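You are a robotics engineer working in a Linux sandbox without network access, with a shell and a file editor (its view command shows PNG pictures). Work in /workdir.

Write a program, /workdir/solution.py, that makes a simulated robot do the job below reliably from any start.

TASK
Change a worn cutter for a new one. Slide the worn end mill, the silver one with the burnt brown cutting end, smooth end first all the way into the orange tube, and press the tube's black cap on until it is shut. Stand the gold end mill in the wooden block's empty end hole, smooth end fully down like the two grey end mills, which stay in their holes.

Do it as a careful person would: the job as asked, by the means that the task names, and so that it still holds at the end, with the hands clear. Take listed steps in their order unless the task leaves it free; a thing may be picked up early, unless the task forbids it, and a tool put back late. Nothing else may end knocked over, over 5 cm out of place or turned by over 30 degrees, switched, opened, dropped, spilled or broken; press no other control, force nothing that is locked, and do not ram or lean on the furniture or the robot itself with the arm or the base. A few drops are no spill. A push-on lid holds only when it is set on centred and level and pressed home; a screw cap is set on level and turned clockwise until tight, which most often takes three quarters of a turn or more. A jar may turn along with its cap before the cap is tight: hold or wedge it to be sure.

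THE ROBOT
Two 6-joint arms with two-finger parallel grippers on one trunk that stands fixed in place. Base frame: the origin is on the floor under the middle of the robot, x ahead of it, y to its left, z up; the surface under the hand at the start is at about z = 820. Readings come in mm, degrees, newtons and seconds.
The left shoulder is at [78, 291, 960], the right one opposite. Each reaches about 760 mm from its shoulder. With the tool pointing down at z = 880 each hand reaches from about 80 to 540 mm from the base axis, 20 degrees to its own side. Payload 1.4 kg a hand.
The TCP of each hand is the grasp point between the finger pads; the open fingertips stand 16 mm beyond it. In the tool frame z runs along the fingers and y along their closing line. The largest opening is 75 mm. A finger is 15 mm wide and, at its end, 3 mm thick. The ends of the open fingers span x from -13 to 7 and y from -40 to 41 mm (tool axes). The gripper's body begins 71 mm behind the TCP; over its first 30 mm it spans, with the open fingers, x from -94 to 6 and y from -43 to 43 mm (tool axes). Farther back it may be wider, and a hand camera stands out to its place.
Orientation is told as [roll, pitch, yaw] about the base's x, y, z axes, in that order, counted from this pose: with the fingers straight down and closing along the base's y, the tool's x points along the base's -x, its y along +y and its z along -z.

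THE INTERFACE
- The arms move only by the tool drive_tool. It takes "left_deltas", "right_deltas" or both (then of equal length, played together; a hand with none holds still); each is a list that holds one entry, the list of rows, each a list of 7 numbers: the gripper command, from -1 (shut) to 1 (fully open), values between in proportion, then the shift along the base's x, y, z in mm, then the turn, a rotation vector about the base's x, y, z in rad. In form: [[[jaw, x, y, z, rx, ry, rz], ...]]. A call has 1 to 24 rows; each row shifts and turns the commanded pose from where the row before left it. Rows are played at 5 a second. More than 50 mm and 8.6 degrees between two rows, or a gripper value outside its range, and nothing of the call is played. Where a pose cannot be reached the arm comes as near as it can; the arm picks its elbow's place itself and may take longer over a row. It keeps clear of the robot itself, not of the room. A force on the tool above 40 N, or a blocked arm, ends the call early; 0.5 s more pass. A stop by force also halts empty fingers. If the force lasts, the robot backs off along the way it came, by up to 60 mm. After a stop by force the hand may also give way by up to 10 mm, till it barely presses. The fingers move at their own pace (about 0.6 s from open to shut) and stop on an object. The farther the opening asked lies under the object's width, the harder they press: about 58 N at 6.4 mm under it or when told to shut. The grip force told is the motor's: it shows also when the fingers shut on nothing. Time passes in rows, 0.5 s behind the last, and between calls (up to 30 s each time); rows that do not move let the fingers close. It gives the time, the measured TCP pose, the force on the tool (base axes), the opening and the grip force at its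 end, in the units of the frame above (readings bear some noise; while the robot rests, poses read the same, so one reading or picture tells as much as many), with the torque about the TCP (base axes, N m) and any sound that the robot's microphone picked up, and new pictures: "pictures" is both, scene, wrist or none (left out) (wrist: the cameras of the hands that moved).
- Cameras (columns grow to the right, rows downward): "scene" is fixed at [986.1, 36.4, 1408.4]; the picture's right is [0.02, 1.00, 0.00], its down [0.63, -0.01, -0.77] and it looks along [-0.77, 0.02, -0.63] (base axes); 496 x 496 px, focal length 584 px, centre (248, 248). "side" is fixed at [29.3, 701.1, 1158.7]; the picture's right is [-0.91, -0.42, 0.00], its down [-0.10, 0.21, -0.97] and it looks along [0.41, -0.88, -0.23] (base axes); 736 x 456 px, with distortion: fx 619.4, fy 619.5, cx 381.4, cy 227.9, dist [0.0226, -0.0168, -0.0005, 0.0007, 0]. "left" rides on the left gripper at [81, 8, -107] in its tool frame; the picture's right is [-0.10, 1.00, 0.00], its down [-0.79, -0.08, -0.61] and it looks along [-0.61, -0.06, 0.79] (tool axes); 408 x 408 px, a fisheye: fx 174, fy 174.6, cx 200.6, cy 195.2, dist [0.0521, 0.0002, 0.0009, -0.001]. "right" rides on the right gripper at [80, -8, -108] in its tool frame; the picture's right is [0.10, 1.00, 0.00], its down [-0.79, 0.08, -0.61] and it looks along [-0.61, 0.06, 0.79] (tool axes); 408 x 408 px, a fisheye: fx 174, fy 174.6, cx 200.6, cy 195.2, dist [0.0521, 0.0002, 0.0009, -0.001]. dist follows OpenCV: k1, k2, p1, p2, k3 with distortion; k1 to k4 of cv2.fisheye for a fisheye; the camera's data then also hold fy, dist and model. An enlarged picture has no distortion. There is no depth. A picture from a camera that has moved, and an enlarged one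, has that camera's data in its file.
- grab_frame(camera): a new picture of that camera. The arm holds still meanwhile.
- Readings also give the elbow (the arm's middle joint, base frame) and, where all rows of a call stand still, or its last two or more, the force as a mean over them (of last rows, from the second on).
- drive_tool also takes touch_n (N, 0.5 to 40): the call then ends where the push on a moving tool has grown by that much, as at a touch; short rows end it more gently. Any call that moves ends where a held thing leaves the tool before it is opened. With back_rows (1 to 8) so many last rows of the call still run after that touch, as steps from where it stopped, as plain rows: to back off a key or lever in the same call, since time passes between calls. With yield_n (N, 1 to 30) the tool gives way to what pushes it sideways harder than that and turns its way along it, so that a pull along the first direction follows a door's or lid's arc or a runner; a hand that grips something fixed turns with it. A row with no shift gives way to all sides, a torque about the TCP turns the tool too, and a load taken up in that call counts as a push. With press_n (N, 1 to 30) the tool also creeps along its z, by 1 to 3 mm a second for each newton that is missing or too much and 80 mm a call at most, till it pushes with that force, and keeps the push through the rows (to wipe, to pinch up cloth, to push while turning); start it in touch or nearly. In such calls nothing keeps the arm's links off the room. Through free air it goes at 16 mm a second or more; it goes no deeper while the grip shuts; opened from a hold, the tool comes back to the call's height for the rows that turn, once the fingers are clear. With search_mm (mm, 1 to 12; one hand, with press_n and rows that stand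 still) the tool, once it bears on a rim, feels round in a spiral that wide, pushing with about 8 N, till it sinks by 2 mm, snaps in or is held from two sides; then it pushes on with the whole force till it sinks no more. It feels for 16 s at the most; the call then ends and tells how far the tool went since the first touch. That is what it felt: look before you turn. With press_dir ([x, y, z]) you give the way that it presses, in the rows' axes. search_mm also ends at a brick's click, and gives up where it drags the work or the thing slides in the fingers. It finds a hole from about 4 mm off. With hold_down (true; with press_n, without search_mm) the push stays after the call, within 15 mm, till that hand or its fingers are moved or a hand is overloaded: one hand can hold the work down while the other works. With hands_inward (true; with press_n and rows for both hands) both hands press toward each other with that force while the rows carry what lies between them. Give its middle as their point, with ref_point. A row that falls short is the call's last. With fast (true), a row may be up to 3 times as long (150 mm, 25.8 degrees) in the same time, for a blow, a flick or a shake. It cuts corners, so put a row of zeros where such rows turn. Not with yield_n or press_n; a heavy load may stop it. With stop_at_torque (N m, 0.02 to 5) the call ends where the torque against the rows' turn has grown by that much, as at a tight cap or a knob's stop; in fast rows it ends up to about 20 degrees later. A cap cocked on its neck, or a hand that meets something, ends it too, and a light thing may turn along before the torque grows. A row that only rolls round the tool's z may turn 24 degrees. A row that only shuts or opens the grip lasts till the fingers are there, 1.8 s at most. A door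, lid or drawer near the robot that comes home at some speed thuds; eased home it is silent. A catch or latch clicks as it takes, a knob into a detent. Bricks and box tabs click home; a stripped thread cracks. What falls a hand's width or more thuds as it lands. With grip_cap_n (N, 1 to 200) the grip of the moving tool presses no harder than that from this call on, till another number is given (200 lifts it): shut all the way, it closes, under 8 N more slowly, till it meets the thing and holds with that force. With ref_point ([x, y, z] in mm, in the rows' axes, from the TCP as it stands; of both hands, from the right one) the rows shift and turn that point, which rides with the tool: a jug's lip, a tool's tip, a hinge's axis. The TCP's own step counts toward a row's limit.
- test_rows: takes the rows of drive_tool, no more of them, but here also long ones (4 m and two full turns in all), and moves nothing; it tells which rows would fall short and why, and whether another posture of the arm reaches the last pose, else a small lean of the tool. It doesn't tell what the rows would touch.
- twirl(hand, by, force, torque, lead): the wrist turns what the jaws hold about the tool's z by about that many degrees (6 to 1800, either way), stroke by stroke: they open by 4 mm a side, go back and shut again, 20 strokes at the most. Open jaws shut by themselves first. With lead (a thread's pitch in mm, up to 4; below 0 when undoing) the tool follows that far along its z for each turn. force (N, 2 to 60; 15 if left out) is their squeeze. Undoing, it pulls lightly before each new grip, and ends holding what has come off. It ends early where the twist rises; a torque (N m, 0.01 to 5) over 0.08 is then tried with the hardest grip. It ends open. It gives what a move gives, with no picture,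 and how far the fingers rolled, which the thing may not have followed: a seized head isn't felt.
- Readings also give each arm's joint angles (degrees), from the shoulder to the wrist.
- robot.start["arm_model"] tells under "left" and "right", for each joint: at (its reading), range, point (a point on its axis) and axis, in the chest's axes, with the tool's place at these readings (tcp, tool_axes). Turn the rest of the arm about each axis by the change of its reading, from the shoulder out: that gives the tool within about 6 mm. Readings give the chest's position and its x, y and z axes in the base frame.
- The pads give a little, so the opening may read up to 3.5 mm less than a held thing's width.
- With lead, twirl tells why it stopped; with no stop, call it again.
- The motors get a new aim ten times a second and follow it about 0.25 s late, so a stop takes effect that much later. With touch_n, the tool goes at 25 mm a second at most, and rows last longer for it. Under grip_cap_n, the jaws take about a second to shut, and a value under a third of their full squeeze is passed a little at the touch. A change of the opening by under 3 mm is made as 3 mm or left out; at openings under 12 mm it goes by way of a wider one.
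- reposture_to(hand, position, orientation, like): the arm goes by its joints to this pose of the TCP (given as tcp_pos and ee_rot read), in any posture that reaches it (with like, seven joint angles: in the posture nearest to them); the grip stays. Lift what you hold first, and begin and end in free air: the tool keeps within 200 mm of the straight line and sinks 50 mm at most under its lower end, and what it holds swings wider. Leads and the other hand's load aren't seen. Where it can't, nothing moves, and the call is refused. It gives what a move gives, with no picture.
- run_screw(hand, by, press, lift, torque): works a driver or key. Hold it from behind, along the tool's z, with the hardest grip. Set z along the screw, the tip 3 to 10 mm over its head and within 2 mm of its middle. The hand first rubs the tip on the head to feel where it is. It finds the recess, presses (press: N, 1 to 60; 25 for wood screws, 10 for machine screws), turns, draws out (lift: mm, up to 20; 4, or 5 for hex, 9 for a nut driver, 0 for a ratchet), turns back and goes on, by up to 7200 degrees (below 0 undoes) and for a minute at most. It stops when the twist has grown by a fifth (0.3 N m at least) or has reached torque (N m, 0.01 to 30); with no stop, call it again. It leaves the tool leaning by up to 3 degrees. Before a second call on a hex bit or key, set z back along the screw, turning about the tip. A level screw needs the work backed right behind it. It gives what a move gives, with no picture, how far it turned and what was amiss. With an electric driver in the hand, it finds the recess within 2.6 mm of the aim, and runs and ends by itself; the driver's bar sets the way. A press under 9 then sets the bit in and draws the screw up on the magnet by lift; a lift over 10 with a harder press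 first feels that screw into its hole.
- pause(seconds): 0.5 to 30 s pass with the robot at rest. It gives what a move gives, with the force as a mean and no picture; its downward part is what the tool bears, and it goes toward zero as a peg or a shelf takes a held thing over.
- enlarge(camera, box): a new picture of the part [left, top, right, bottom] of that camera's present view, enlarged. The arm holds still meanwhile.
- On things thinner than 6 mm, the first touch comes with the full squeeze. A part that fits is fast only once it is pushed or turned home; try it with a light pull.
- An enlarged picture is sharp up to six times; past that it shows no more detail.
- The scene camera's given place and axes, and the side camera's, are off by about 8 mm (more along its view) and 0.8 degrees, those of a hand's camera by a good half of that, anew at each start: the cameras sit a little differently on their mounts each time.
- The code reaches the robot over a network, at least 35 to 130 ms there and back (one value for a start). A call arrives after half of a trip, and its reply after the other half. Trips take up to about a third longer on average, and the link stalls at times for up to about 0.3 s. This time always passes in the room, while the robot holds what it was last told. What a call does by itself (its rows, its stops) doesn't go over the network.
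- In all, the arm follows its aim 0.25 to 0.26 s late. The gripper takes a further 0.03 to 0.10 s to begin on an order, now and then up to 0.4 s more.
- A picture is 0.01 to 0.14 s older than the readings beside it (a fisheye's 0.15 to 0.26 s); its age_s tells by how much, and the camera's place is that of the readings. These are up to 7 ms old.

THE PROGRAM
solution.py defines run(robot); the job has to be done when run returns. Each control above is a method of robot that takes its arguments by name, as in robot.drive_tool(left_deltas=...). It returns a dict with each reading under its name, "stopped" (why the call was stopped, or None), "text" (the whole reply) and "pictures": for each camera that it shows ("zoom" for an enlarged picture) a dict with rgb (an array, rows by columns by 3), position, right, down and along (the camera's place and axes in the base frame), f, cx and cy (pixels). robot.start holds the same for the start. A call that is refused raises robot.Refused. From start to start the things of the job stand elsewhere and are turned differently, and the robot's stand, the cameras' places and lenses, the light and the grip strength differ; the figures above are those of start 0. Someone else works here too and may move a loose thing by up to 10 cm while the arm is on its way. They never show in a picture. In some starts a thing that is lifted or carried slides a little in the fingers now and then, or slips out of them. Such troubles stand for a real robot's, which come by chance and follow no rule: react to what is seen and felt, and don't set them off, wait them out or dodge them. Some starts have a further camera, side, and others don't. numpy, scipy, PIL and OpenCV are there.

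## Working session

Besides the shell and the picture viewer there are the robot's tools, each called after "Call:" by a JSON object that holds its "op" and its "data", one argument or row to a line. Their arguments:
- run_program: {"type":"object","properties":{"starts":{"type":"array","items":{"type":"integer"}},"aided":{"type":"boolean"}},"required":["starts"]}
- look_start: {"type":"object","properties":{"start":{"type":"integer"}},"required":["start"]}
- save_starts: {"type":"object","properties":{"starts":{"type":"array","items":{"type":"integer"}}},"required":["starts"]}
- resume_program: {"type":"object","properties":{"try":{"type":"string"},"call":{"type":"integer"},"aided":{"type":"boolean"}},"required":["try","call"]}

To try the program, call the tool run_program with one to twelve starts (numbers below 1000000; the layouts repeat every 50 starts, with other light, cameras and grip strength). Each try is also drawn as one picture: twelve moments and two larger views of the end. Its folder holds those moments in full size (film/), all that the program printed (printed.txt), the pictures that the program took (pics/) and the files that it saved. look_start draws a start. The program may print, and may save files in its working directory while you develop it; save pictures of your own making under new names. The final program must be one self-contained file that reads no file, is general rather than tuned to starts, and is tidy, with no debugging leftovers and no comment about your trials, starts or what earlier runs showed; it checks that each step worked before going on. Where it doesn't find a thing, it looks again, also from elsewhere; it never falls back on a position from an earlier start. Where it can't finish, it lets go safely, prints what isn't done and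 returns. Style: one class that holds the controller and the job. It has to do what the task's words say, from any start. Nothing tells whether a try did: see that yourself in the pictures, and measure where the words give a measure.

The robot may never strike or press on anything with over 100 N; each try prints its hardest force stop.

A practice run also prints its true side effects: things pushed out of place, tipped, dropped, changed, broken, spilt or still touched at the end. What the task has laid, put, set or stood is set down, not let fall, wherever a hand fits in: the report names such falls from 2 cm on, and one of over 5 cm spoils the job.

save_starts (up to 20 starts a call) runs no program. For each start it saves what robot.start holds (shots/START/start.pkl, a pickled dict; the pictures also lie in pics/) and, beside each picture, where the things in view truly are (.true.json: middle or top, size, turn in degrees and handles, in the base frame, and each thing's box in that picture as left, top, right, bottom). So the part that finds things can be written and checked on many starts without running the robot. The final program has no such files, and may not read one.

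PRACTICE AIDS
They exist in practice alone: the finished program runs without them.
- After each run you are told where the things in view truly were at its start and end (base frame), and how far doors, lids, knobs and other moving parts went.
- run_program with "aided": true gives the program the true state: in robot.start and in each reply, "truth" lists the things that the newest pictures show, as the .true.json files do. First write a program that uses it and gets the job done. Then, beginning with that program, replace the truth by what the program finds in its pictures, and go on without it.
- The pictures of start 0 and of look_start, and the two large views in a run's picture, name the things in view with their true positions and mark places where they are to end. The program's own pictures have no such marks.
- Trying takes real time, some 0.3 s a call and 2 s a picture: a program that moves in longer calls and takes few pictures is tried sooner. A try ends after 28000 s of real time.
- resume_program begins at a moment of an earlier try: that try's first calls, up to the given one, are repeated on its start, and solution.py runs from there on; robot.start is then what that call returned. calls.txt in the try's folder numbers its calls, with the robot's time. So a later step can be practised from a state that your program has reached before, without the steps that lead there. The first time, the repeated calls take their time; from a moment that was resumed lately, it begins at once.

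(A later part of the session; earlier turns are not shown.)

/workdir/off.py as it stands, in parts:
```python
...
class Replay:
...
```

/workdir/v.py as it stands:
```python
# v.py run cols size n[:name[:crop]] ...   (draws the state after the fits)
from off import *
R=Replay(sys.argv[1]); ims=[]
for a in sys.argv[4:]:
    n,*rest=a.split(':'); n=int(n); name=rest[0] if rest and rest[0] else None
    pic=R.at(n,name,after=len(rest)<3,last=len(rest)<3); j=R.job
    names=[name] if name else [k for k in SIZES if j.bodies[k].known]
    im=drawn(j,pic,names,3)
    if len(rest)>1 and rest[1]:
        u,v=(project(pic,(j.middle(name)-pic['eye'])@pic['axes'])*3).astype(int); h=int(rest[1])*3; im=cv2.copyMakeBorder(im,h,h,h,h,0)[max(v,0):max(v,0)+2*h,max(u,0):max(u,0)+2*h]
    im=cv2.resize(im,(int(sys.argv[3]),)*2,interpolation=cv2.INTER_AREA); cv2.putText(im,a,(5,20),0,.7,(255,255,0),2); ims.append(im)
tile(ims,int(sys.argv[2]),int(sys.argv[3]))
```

```bash
cd /workdir && ls runs/020_start3 && cut -c1-210 runs/020_start3/trace.txt | head -150
```

```text
calls.txt
film
film.png
log.pkl
pics
printed.txt
solution.py
trace.txt
[4 2s]   glide left [ 204.6  210.6 1040. ] err [ 8.4 -5.1 -1.4]
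[6 6s]   glide right [ 204.9 -211.1 1040. ] err [ 9.2  4.  -2.6]
[8 8s]   adopt scene block True [560.   0. 838.] -> [609.9 119.7 838. ] 90
[9 8s]  inspect scene block[618.8 116.9 838. ] cert 0.11
[9 8s]   adopt scene tube True [560.   0. 866.] -> [ 390.3 -115.4  866. ] 0
[9 8s]   adopt scene gold True [560.    0.  861.5] -> [455.1 148.9 826. ] -1
[10 8s]   adopt scene gold True [455.6 149.2 826. ] -> [455.6 149.2 826. ] 179
[10 8s]  inspect scene gold[-2.2 -0.7  0. ] cert 0.85
[10 8s]   adopt scene cap True [560.   0. 829.] -> [353.4   7.8 829. ] 0
[10 8s]   adopt scene worn True [560.    0.  861.5] -> [341.5  98.3 826. ] 178
[10 8s]  survey scene block[618.8 116.6 838. ] tube[-7.6 -3.5  0. ] gold[-2.3 -0.7  0. ] cap[-5.8 -1.6  0. ] worn[-4.9 -0.7 -0. ]
[12 16s]   settle 1 err [ 0.1 -0.  -0.1] sag [-0.03, -0.08, 0.08, -0.07, -0.06, 0.04]
[13 16s]  inspect left 
[14 16s]  survey scene block[-1.8 -3.7 -0. ] tube[-8.  -3.7  0. ] gold[-3.  -1.4  0. ] cap[-6.3 -1.8  0. ] worn[-5.4 -0.9 -0. ]
[16 19s]  survey left block[-1.1 -4.5 -0. ] tube[-6.8 -4.6  0. ] gold[-2.2 -2.5  0. ] cap[-5.3 -3.   0. ] worn[-4.6 -1.5 -0. ]
[18 23s]   adopt left worn True [339.1  95.7 826. ] -> [453.5 140.8 826. ] 176
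[18 23s]  survey left block[-1.4 -6.7 -0. ] tube[-5.9 -7.6  0. ] gold[-3.  -4.7  0. ] cap[-5.7 -5.3  0. ] worn[109.4  39.   -0. ]
[21 33s]   settle 1 err [-0.   0.3 -0.3] sag [-0.03, -0.09, 0.06, -0.04, -0.02, -0.1]
[22 33s]  inspect right 
[23 33s]  survey scene block[-1.5 -6.7 -0. ] tube[-6.4 -7.5  0. ] cap[-5.7 -5.6 -0. ]
[25 36s]   fit FAILED right worn 63 0.47
[25 36s]   adopt right worn True [455.6 140.1 826. ] -> [342.3  92.4 826. ] 171
[25 36s]  survey right block[ 1.1 -4.6 -0. ] tube[-2.3 -6.9  0. ] cap[-2.9 -4.6 -0. ] worn[-4.1 -6.1 -0. ]
[27 40s]  survey right block[ 5.  1. -0.] tube[ 3.  -2.5  0. ] gold[ 2.6  1.1 -0. ] cap[ 1.3 -0.6 -0. ] worn[ 0.3 -2.3 -0. ]
[28 44s] PICK worn {'hand': 'right', 'along': 80.0, 'heading': 0, 'tilt': -20, 'opening': 28, 'ease': np.float64(13.816605249162365)}
[30 51s] ['right hand out of reach, approached as far as the arm can: row 2 (row 2: the arm would meet the other arm; short by 6.0 mm and 2.0 degrees)']
[31 51s]  survey scene block[ 5.6  1.2 -0. ] tube[ 3.2 -2.2  0. ] gold[ 2.9  1.2 -0. ] cap[ 2.2 -0.7 -0. ] worn[ 0.9 -3.1  0. ]
[32 51s]  survey right tube[ 5.2 -1.6  0. ] gold[ 3.8  2.3 -0. ] cap[ 3.8 -0.4 -0. ] worn[ 2.3 -2.7  0. ]
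[33 54s]   glide right [308.  101.7 866.9] err [ 1.2 -4.3  1.9]
[36 63s]   settle 3 err [ 0.5 -1.   1. ] sag [0.66, 0.71, -0.68, 0.01, 0.33, -0.99]
[37 63s]   fit FAILED right worn 72 0.46
[37 63s]  inspect right 
[37 63s] RECOVER NoneType: None

[38 66s]   glide right [308.5 100.7 966.9] err [ 0.9 -0.3 -4.4]
[41 72s]   adopt scene block True [626.7 122.7 838. ] -> [627.1 121.8 838. ] 91
[42 72s]  inspect scene block[626.8 122.9 838. ] cert 0.11
[42 72s]   adopt scene tube True [ 403.2 -118.6  866. ] -> [ 404.2 -118.6  866. ] 0
[42 72s]   adopt scene gold True [462.9 152.2 826. ] -> [464.8 152.2 826. ] 180
[43 72s]  inspect scene gold[4.4 2.4 0. ] cert 0.58
[43 72s]   adopt scene cap True [363.9   9.4 829. ] -> [365.  10. 829.] 0
[43 72s]   adopt scene worn True [346.5  97.2 826. ] -> [348.7  99.2 826. ] 179
[43 72s]  survey scene block[627.  122.5 838. ] tube[ 4.9 -1.8  0. ] gold[4.5 2.4 0. ] cap[ 4.1 -0.4  0. ] worn[ 3.3  0.3 -0. ]
[43 72s] PICK worn {'hand': 'left', 'along': 42, 'heading': 180, 'tilt': 12, 'opening': 26, 'ease': 15.25}
[45 77s]  survey scene block[ 6.9  2.3 -0. ] tube[ 4.9 -1.8  0. ] gold[4.3 1.9 0. ] cap[ 4.1 -0.4  0. ] worn[ 3.3  0.3 -0. ]
[46 77s]   fit FAILED left block 78 0.52
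[46 77s]   fit FAILED left gold 49 0.07
[46 77s]   adopt left tube True [ 402.9 -118.6  866. ] -> [ 405.8 -120.3  866. ] 0
[46 77s]   adopt left block True [627.3 122.1 838. ] -> [626.2 106.6 838. ] 87
[47 77s]  inspect left block[  7.4 -11.6  -0. ] cert 0.00
[47 77s]  survey left cap[ 4.3 -0.3  0. ] worn[ 3.4  1.1 -0. ] tube[ 8.3 -3.6 -0. ] block[  7.4 -11.6  -0. ]
[48 80s]   glide left [346.9 101.1 867.1] err [-0.7 -0.2 -0.6]
[49 84s]   settle 1 err [-0.3  0.  -0.5] sag [-0.02, -0.09, 0.0, -0.01, -0.01, -0.0]
[50 84s]  inspect left worn[ 4.   0.6 -0. ]
[51 86s]   glide left [347.5 100.6 838.1] err [-0.  -0.4  1.4]
[52 87s]   glide left [347.5 100.6 836.6] err [-0.  -0.3  2.8]
[53 88s]   glide left [347.5 100.6 836.6] err [ 0.1 -0.2  2.8]
[54 89s]   glide left [347.5 100.6 836.6] err [-0.1 -0.5  2.8]
[55 89s]  inspect left worn[ 4.2  0.4 -0. ]
[57 93s]   glide left [348.9  98.4 854.2] err [-0.8 -0.4 -1.5]
[57 93s]  picked True 10.8
[57 93s] LAY [432.4  89.6 826. ] 165
[58 96s]   glide left [348.1  98.  969.4] err [ 0.   1.  -1.1]
[60 98s]   adopt scene block True [627.5 106.3 838. ] -> [627.4 121.6 838. ] 91
[61 98s]  inspect scene block[ 7.4  2.1 -0. ] cert 0.11
[61 98s]  survey scene tube[ 5.4 -2.   0. ] gold[4.5 1.6 0. ] cap[ 4.2 -0.6 -0. ] block[ 7.4  2.1 -0. ]
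[62 98s]  survey left tube[ 5.  -1.8  0. ] gold[ 3.2  2.  -0. ] cap[ 3.2  0.1 -0. ]
[63 101s]   glide left [391.8 100.4 857.1] err [-0.7  0.6 -0.2]
[64 104s]   settle 1 err [ 0.3  0.6 -1.1] sag [0.02, -0.29, 0.14, -0.12, -0.04, 0.07]
[65 106s]   glide left [391.8 100.4 838.1] err [-0.4 -0.5  1.2]
[66 107s]   glide left [391.8 100.4 836.6] err [0.3 0.4 2.9]
[67 108s]   glide left [391.8 100.4 836.6] err [-0.7 -0.9  2.8]
[68 109s]   glide left [391.8 100.4 836.6] err [-0.   0.2  2.8]
[71 114s]   glide left [391.8 100.4 862.1] err [-0.  -0.8  0.8]
[72 116s]   glide left [391.8  99.6 967.1] err [ 0.2 -0.   0.8]
[73 116s]   fit FAILED left tube 88 0.34
[73 116s]   adopt left tube False [ 403.  -118.6  866.1] -> [ 431.8 -188.5  866. ] 0
[73 116s]  survey left block[ 6.1  3.2 -0. ] gold[ 3.1  2.4 -0. ] cap[ 3.2  0.1 -0. ] worn[ 2.7  1.3 -0. ]
[73 116s] PICK worn {'hand': 'right', 'along': 80.0, 'heading': 0, 'tilt': -30, 'opening': 28, 'ease': np.float64(14.919439528722613)}
[75 125s] ['right hand out of reach, approached as far as the arm can: row 24 (row 24: the arm would meet the other arm; short by 27.0 mm and 7.0 degrees)']
[77 126s]  survey scene block[ 5.9  3.1 -0. ] tube[ 4.5 -1.5  0.1] gold[ 3.   2.3 -0. ] cap[ 3.2 -0.1 -0. ] worn[ 3.2  1.1 -0. ]
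[78 126s]   fit FAILED right tube 88 0.4
[78 126s]   adopt right tube False [ 403.3 -118.   866.1] -> [ 408.  -156.7  866. ] 0
[78 126s]  survey right block[ 6.2  3.7 -0. ] gold[ 3.3  3.2 -0. ] cap[ 4.   0.2 -0. ] worn[ 3.7  1.3 -0. ]
[79 130s]   glide right [354.6 111.5 866.6] err [ 12.4 -22.8  10. ]
[83 142s]   settle 4 err [-0.5 -2.6 -1.8] sag [3.04, 4.43, -5.07, 1.23, 1.36, -4.95]
[84 142s]  inspect right worn[ 4.   1.4 -0. ]
[85 145s]   glide right [354.8 111.3 837.6] err [0.1 0.7 4.5]
[86 146s]   glide right [354.8 111.3 836.1] err [0.3 0.6 5.9]
[87 147s]   glide right [354.8 111.3 836.1] err [0.2 0.6 5.9]
[88 149s]   glide right [354.8 111.3 836.1] err [0.2 0.6 5.8]
[89 149s]  inspect right worn[ 4.   1.4 -0. ]
[91 153s]   glide right [354.8 113.7 857.1] err [-0.1 -0.6 -2.7]
[91 153s]  picked True 11.0
[92 154s] ['right hand out of reach, approached as far as the arm can: row 4 (row 4: the arm would meet the other arm; short by 4.0 mm and 0.0 degrees)']
[92 154s]   glide right [354.7 113.1 973. ] err [ -0.3  -0.4 -46.3]
[93 154s]  inspect right worn[3.6 2.4 4.8]
[94 156s]   glide right [354.4 112.8 970.8] err [ -0.6  -0.7 -44.7]
[97 162s]  survey scene block[ 6.7  4.4 -0. ] tube[ 5.8 -0.6  0.1] gold[ 3.7  3.3 -0. ] cap[ 4.4  0.6 -0. ]
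[98 162s]  survey left tube[ 6.9 -1.5  0.1] gold[ 5.1  2.  -0. ] cap[ 5.4 -0.5 -0. ]
[99 162s]   fit FAILED right tube 88 0.24
[99 162s]   adopt right tube False [ 405.  -118.5  866.1] -> [433.2 -94.6 866. ] 0
[99 162s]  survey right block[ 8.2  2.9 -0. ] gold[5.2 2.  0. ]
[100 162s]  inspect right worn[7.8 0.1 2.2]
[101 165s]   glide right [ 390.7 -125.9 1013.5] err [ 26.2  -5.9 -14.9]
[105 178s]   settle 4 err [ 3.2 -1.  -2.5] sag [7.82, -0.17, -5.46, 6.32, 6.34, -5.14]
[106 178s]  inspect right tube[ 7.3 -1.1  0.1] worn[ 7.4 -0.1  1.6]
[107 178s]  inspect left tube[ 7.1 -0.8  0.1] worn[7.5 0.3 1.5]
[107 178s]  MEASURE landing [4.61, -2.0] h 19.1 slant 4.1 held [61.5  0.4 53.4] [-0.851, -0.007, -0.525]
[108 181s]   settle 1 err [ 1.   0.5 -0.8] sag [7.79, -0.38, -5.47, 6.55, 6.33, -4.88]
[109 181s]  inspect right tube[ 7.3 -0.9  0.1] worn[ 7.1 -0.1  1.9]
[110 181s]  inspect left tube[ 7.3 -1.   0.1] worn[ 7.2 -0.2  1.9]
[110 181s]  MEASURE landing [1.04, 0.7] h 8.4 slant 1.3 held [61.4  0.4 53.4] [-0.853, -0.008, -0.523]
[116 188s] DIP worn True [ 1.4  1.6 -5. ]
[117 192s]   glide right [ 393.3 -124.1  928.9] err [8.9 6.1 0.6]
[121 198s]   glide right [ 404.7 -116.7  957.5] err [5.2 4.2 2.4]
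[122 199s]   glide right [ 409.9 -112.4  993.2] err [2.3 2.3 4.6]
[122 199s] PICK cap {'hand': 'right', 'along': 0, 'heading': 45, 'tilt': 20, 'opening': 48, 'ease': np.float64(15.283960258428959)}
[124 203s]   fit FAILED scene tube 88 0.14
[124 203s]   adopt scene tube True [ 405.3 -118.   866.1] -> [ 411.8 -116.7  866. ] 0
[124 203s]  survey scene block[ 8.3  3.4 -0. ] gold[ 5.3  2.5 -0. ] cap[ 5.8 -0.1 -0. ] tube[ 6.5 -0.4  0. ]
[125 203s]   fit FAILED right tube 88 0.12
[125 203s]   adopt right tube False [ 411.4 -114.2  866. ] -> [ 444.  -123.8  866. ] 0
[125 203s]  survey right block[ 8.2  3.4 -0. ] gold[5.4 2.9 0. ] cap[ 5.9  0.1 -0. ]
[126 207s]   glide right [363.9   8.2 867.4] err [-9.6  2.3  5.6]
[130 219s]   settle 4 err [ 2.  -1.  -0.1] sag [4.58, 1.23, -6.9, 6.65, 1.25, -4.32]
[131 219s]  inspect right cap[ 6.1  0.5 -0. ]
[132 222s]   glide right [364.2   8.6 838.4] err [1.9 1.1 1.2]
[133 223s]   glide right [364.2   8.6 836.9] err [2.3 1.3 2.9]
[134 224s]   glide right [364.2   8.6 836.9] err [1.6 2.2 3. ]
[135 225s]   glide right [364.2   8.6 836.9] err [2.2 1.4 2.6]
[136 225s]  inspect right cap[ 6.1  0.6 -0. ]
[138 230s]   glide right [366.7  10.  854.2] err [0.4 0.7 1.4]
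[138 230s]  picked True 30.7
[139 232s]   glide right [367.   10.7 969.3] err [-6.5 -7.4 -6.9]
[140 232s]  inspect right cap[5.1 0.6 1.3]
[141 233s]   glide right [360.5   3.3 969.7] err [-2.7 -5.  -3.6]
[143 235s]  survey scene block[ 8.5  4.  -0. ] tube[6.8 0.1 0. ] gold[5.6 3.1 0. ]
[144 235s]  survey left tube[7.1 0.1 0. ] gold[5.7 3.  0. ]
[145 235s]   fit FAILED right tube 80 0.38
[145 235s]   adopt right tube False [ 412. -114.  866.] -> [ 429.8 -100.8  866. ] 0
[145 235s]  survey right gold[5.6 2.9 0. ]
[146 235s]  inspect right cap[ 6.9 -0.4  1.8]
[147 238s]   glide right [ 412.1 -113.8  953.1] err [ 3.8 -2.2  1. ]
[149 244s]   settle 2 err [ 2.1 -1.6  0.4] sag [5.29, 0.53, -5.41, 5.75, 1.4, -3.91]
[150 244s]  inspect right tube[7.1 0.5 0. ] cap[8.2 0.3 0.3]
[151 244s]  inspect left tube[6.8 0.9 0. ] cap[7.5 0.4 1. ]
[151 244s]  MEASURE landing [3.81, -2.98] h 22.0 slant 3.1 held [ 5.9 -0.1 18. ] [-0.356, -0.007, -0.935]
[153 251s]   settle 2 err [-0.2 -0.1 -0.6] sag [5.32, 0.32, -5.18, 5.71, 1.35, -3.68]
[154 251s]  inspect right tube[6.8 0.9 0. ] cap[7.1 0.6 1.1]
```

```bash
cd /workdir && python v.py 020 4 380 25:worn:40 37:worn 73:tube:60 78:tube:60 99:tube:60 124:tube:50 125:tube:60 145:tube:60 && python - <<'E'
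from off import *
R=Replay('020')
for n in (30,75,92):
    k,kw,r=R.log[n-1]; print(r['text'][:900]); print({k:v for k,v in r.items() if k not in('text','pictures','truth')}.keys())
E
```

```text
time_s: 50.9
left_tcp_pos: [231.3, 274.3, 1037.8]
left_ee_rot: [-1.2, -19.1, -5.8]
left_wrist_force: [0.6, -1.7, 1.6]
left_wrist_torque: [0.01, -0.02, 0.04]
left_grip_width: 74.9
left_finger_force: 0.0
left_joint angles: [7.5, -27.4, 0.0, 111.5, 76.8, 89.3, 1.6]
left_elbow: [-41.0, 313.0, 1194.1]
right_tcp_pos: [308.6, 98.9, 957.1]
right_ee_rot: [-0.4, 17.9, 171.8]
right_wrist_force: [-2.4, -6.0, -1.7]
right_wrist_torque: [0.06, 0.08, -0.08]
right_grip_width: 48.0
right_finger_force: 0.0
right_joint angles: [69.2, 37.8, 0.0, 64.3, 73.4, 107.3, -103.4]
right_elbow: [125.1, -129.9, 1168.0]
right hand out of reach, approached as far as the arm can: row 2 (row 2: the arm would meet the other arm; short by 6.0 mm and 2.0 degrees)
right joints allow a turn about the tool's z of: [0.0, -10.0]
chest position: [0.1, 0.1, 960.0]
chest axes: [[1.0, 0.0, 0.0], [0.0, 1.0, 0.0], [0.0, 0.0, 1.0]]
dict_keys(['stopped', 'time_s', 'left_tcp_pos', 'left_ee_rot', 'left_wrist_force', 'left_wrist_torque', 'left_grip_width', 'left_finger_force', 'left_joint angles', 'left_elbow', 'right_tcp_pos', 'right_ee_rot', 'right_wrist_force', 'right_wrist_torque', 'right_grip_width', 'right_finger_force', 'right_joint angles', 'right_elbow', 'right hand out of reach, approached as far as the arm can', "right joints allow a turn about the tool's z of", 'chest position', 'chest axes'])
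time_s: 125.3
left_tcp_pos: [229.0, 270.9, 1036.0]
left_ee_rot: [-1.4, -19.4, -7.2]
left_wrist_force: [1.5, -0.2, 2.0]
left_wrist_torque: [-0.05, -0.05, 0.01]
left_grip_width: 25.9
left_finger_force: 0.1
left_joint angles: [8.6, -28.2, 0.0, 112.4, 76.3, 89.1, 1.3]
left_elbow: [-44.0, 316.1, 1193.0]
right_tcp_pos: [363.5, 89.1, 967.6]
right_ee_rot: [-2.0, 27.4, 156.9]
right_wrist_force: [-2.8, -7.0, -1.3]
right_wrist_torque: [0.04, 0.06, -0.04]
right_grip_width: 48.0
right_finger_force: 0.0
right_joint angles: [65.6, 48.5, 0.0, 47.6, 81.0, 117.3, -92.6]
right_elbow: [150.0, -102.0, 1135.0]
right hand out of reach, approached as far as the arm can: row 24 (row 24: the arm would meet the other arm; short by 27.0 mm and 7.0 degrees)
right joints allow a turn about the tool's z of: [0.0, -20.0]
chest position: [0.1, 0.1, 960.0]
chest axes: [[1.0, 0.0, 0.0], [0.0, 1.0, 0.0], [0.0, 0.0, 1.0]]
dict_keys(['stopped', 'time_s', 'left_tcp_pos', 'left_ee_rot', 'left_wrist_force', 'left_wrist_torque', 'left_grip_width', 'left_finger_force', 'left_joint angles', 'left_elbow', 'right_tcp_pos', 'right_ee_rot', 'right_wrist_force', 'right_wrist_torque', 'right_grip_width', 'right_finger_force', 'right_joint angles', 'right_elbow', 'right hand out of reach, approached as far as the arm can', "right joints allow a turn about the tool's z of", 'chest position', 'chest axes'])
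time_s: 154.1
left_tcp_pos: [228.2, 271.1, 1035.1]
left_ee_rot: [-1.4, -19.3, -7.2]
left_wrist_force: [1.4, -0.7, 0.5]
left_wrist_torque: [0.04, -0.04, 0.02]
left_grip_width: 25.9
left_finger_force: 0.0
left_joint angles: [8.5, -28.2, 0.0, 112.6, 76.4, 89.1, 1.2]
left_elbow: [-44.0, 316.1, 1193.0]
right_tcp_pos: [355.5, 108.1, 919.5]
right_ee_rot: [1.8, 28.5, 166.0]
right_wrist_force: [-0.5, -2.3, -2.9]
right_wrist_torque: [0.05, 0.02, 0.03]
right_grip_width: 11.0
right_finger_force: 54.0
right_joint angles: [67.6, 50.1, 0.0, 56.2, 71.2, 118.4, -98.7]
right_elbow: [144.9, -94.1, 1130.0]
right hand out of reach, approached as far as the arm can: row 4 (row 4: the arm would meet the other arm; short by 4.0 mm and 0.0 degrees)
right joints allow a turn about the tool's z of: [0.0, -10.0]
chest position: [0.1, 0.1, 960.0]
chest axes: [[1.0, 0.0, 0.0], [0.0, 1.0, 0.0], [0.0, 0.0, 1.0]]
dict_keys(['stopped', 'time_s', 'left_tcp_pos', 'left_ee_rot', 'left_wrist_force', 'left_wrist_torque', 'left_grip_width', 'left_finger_force', 'left_joint angles', 'left_elbow', 'right_tcp_pos', 'right_ee_rot', 'right_wrist_force', 'right_wrist_torque', 'right_grip_width', 'right_finger_force', 'right_joint angles', 'right_elbow', 'right hand out of reach, approached as far as the arm can', "right joints allow a turn about the tool's z of", 'chest position', 'chest axes'])
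```

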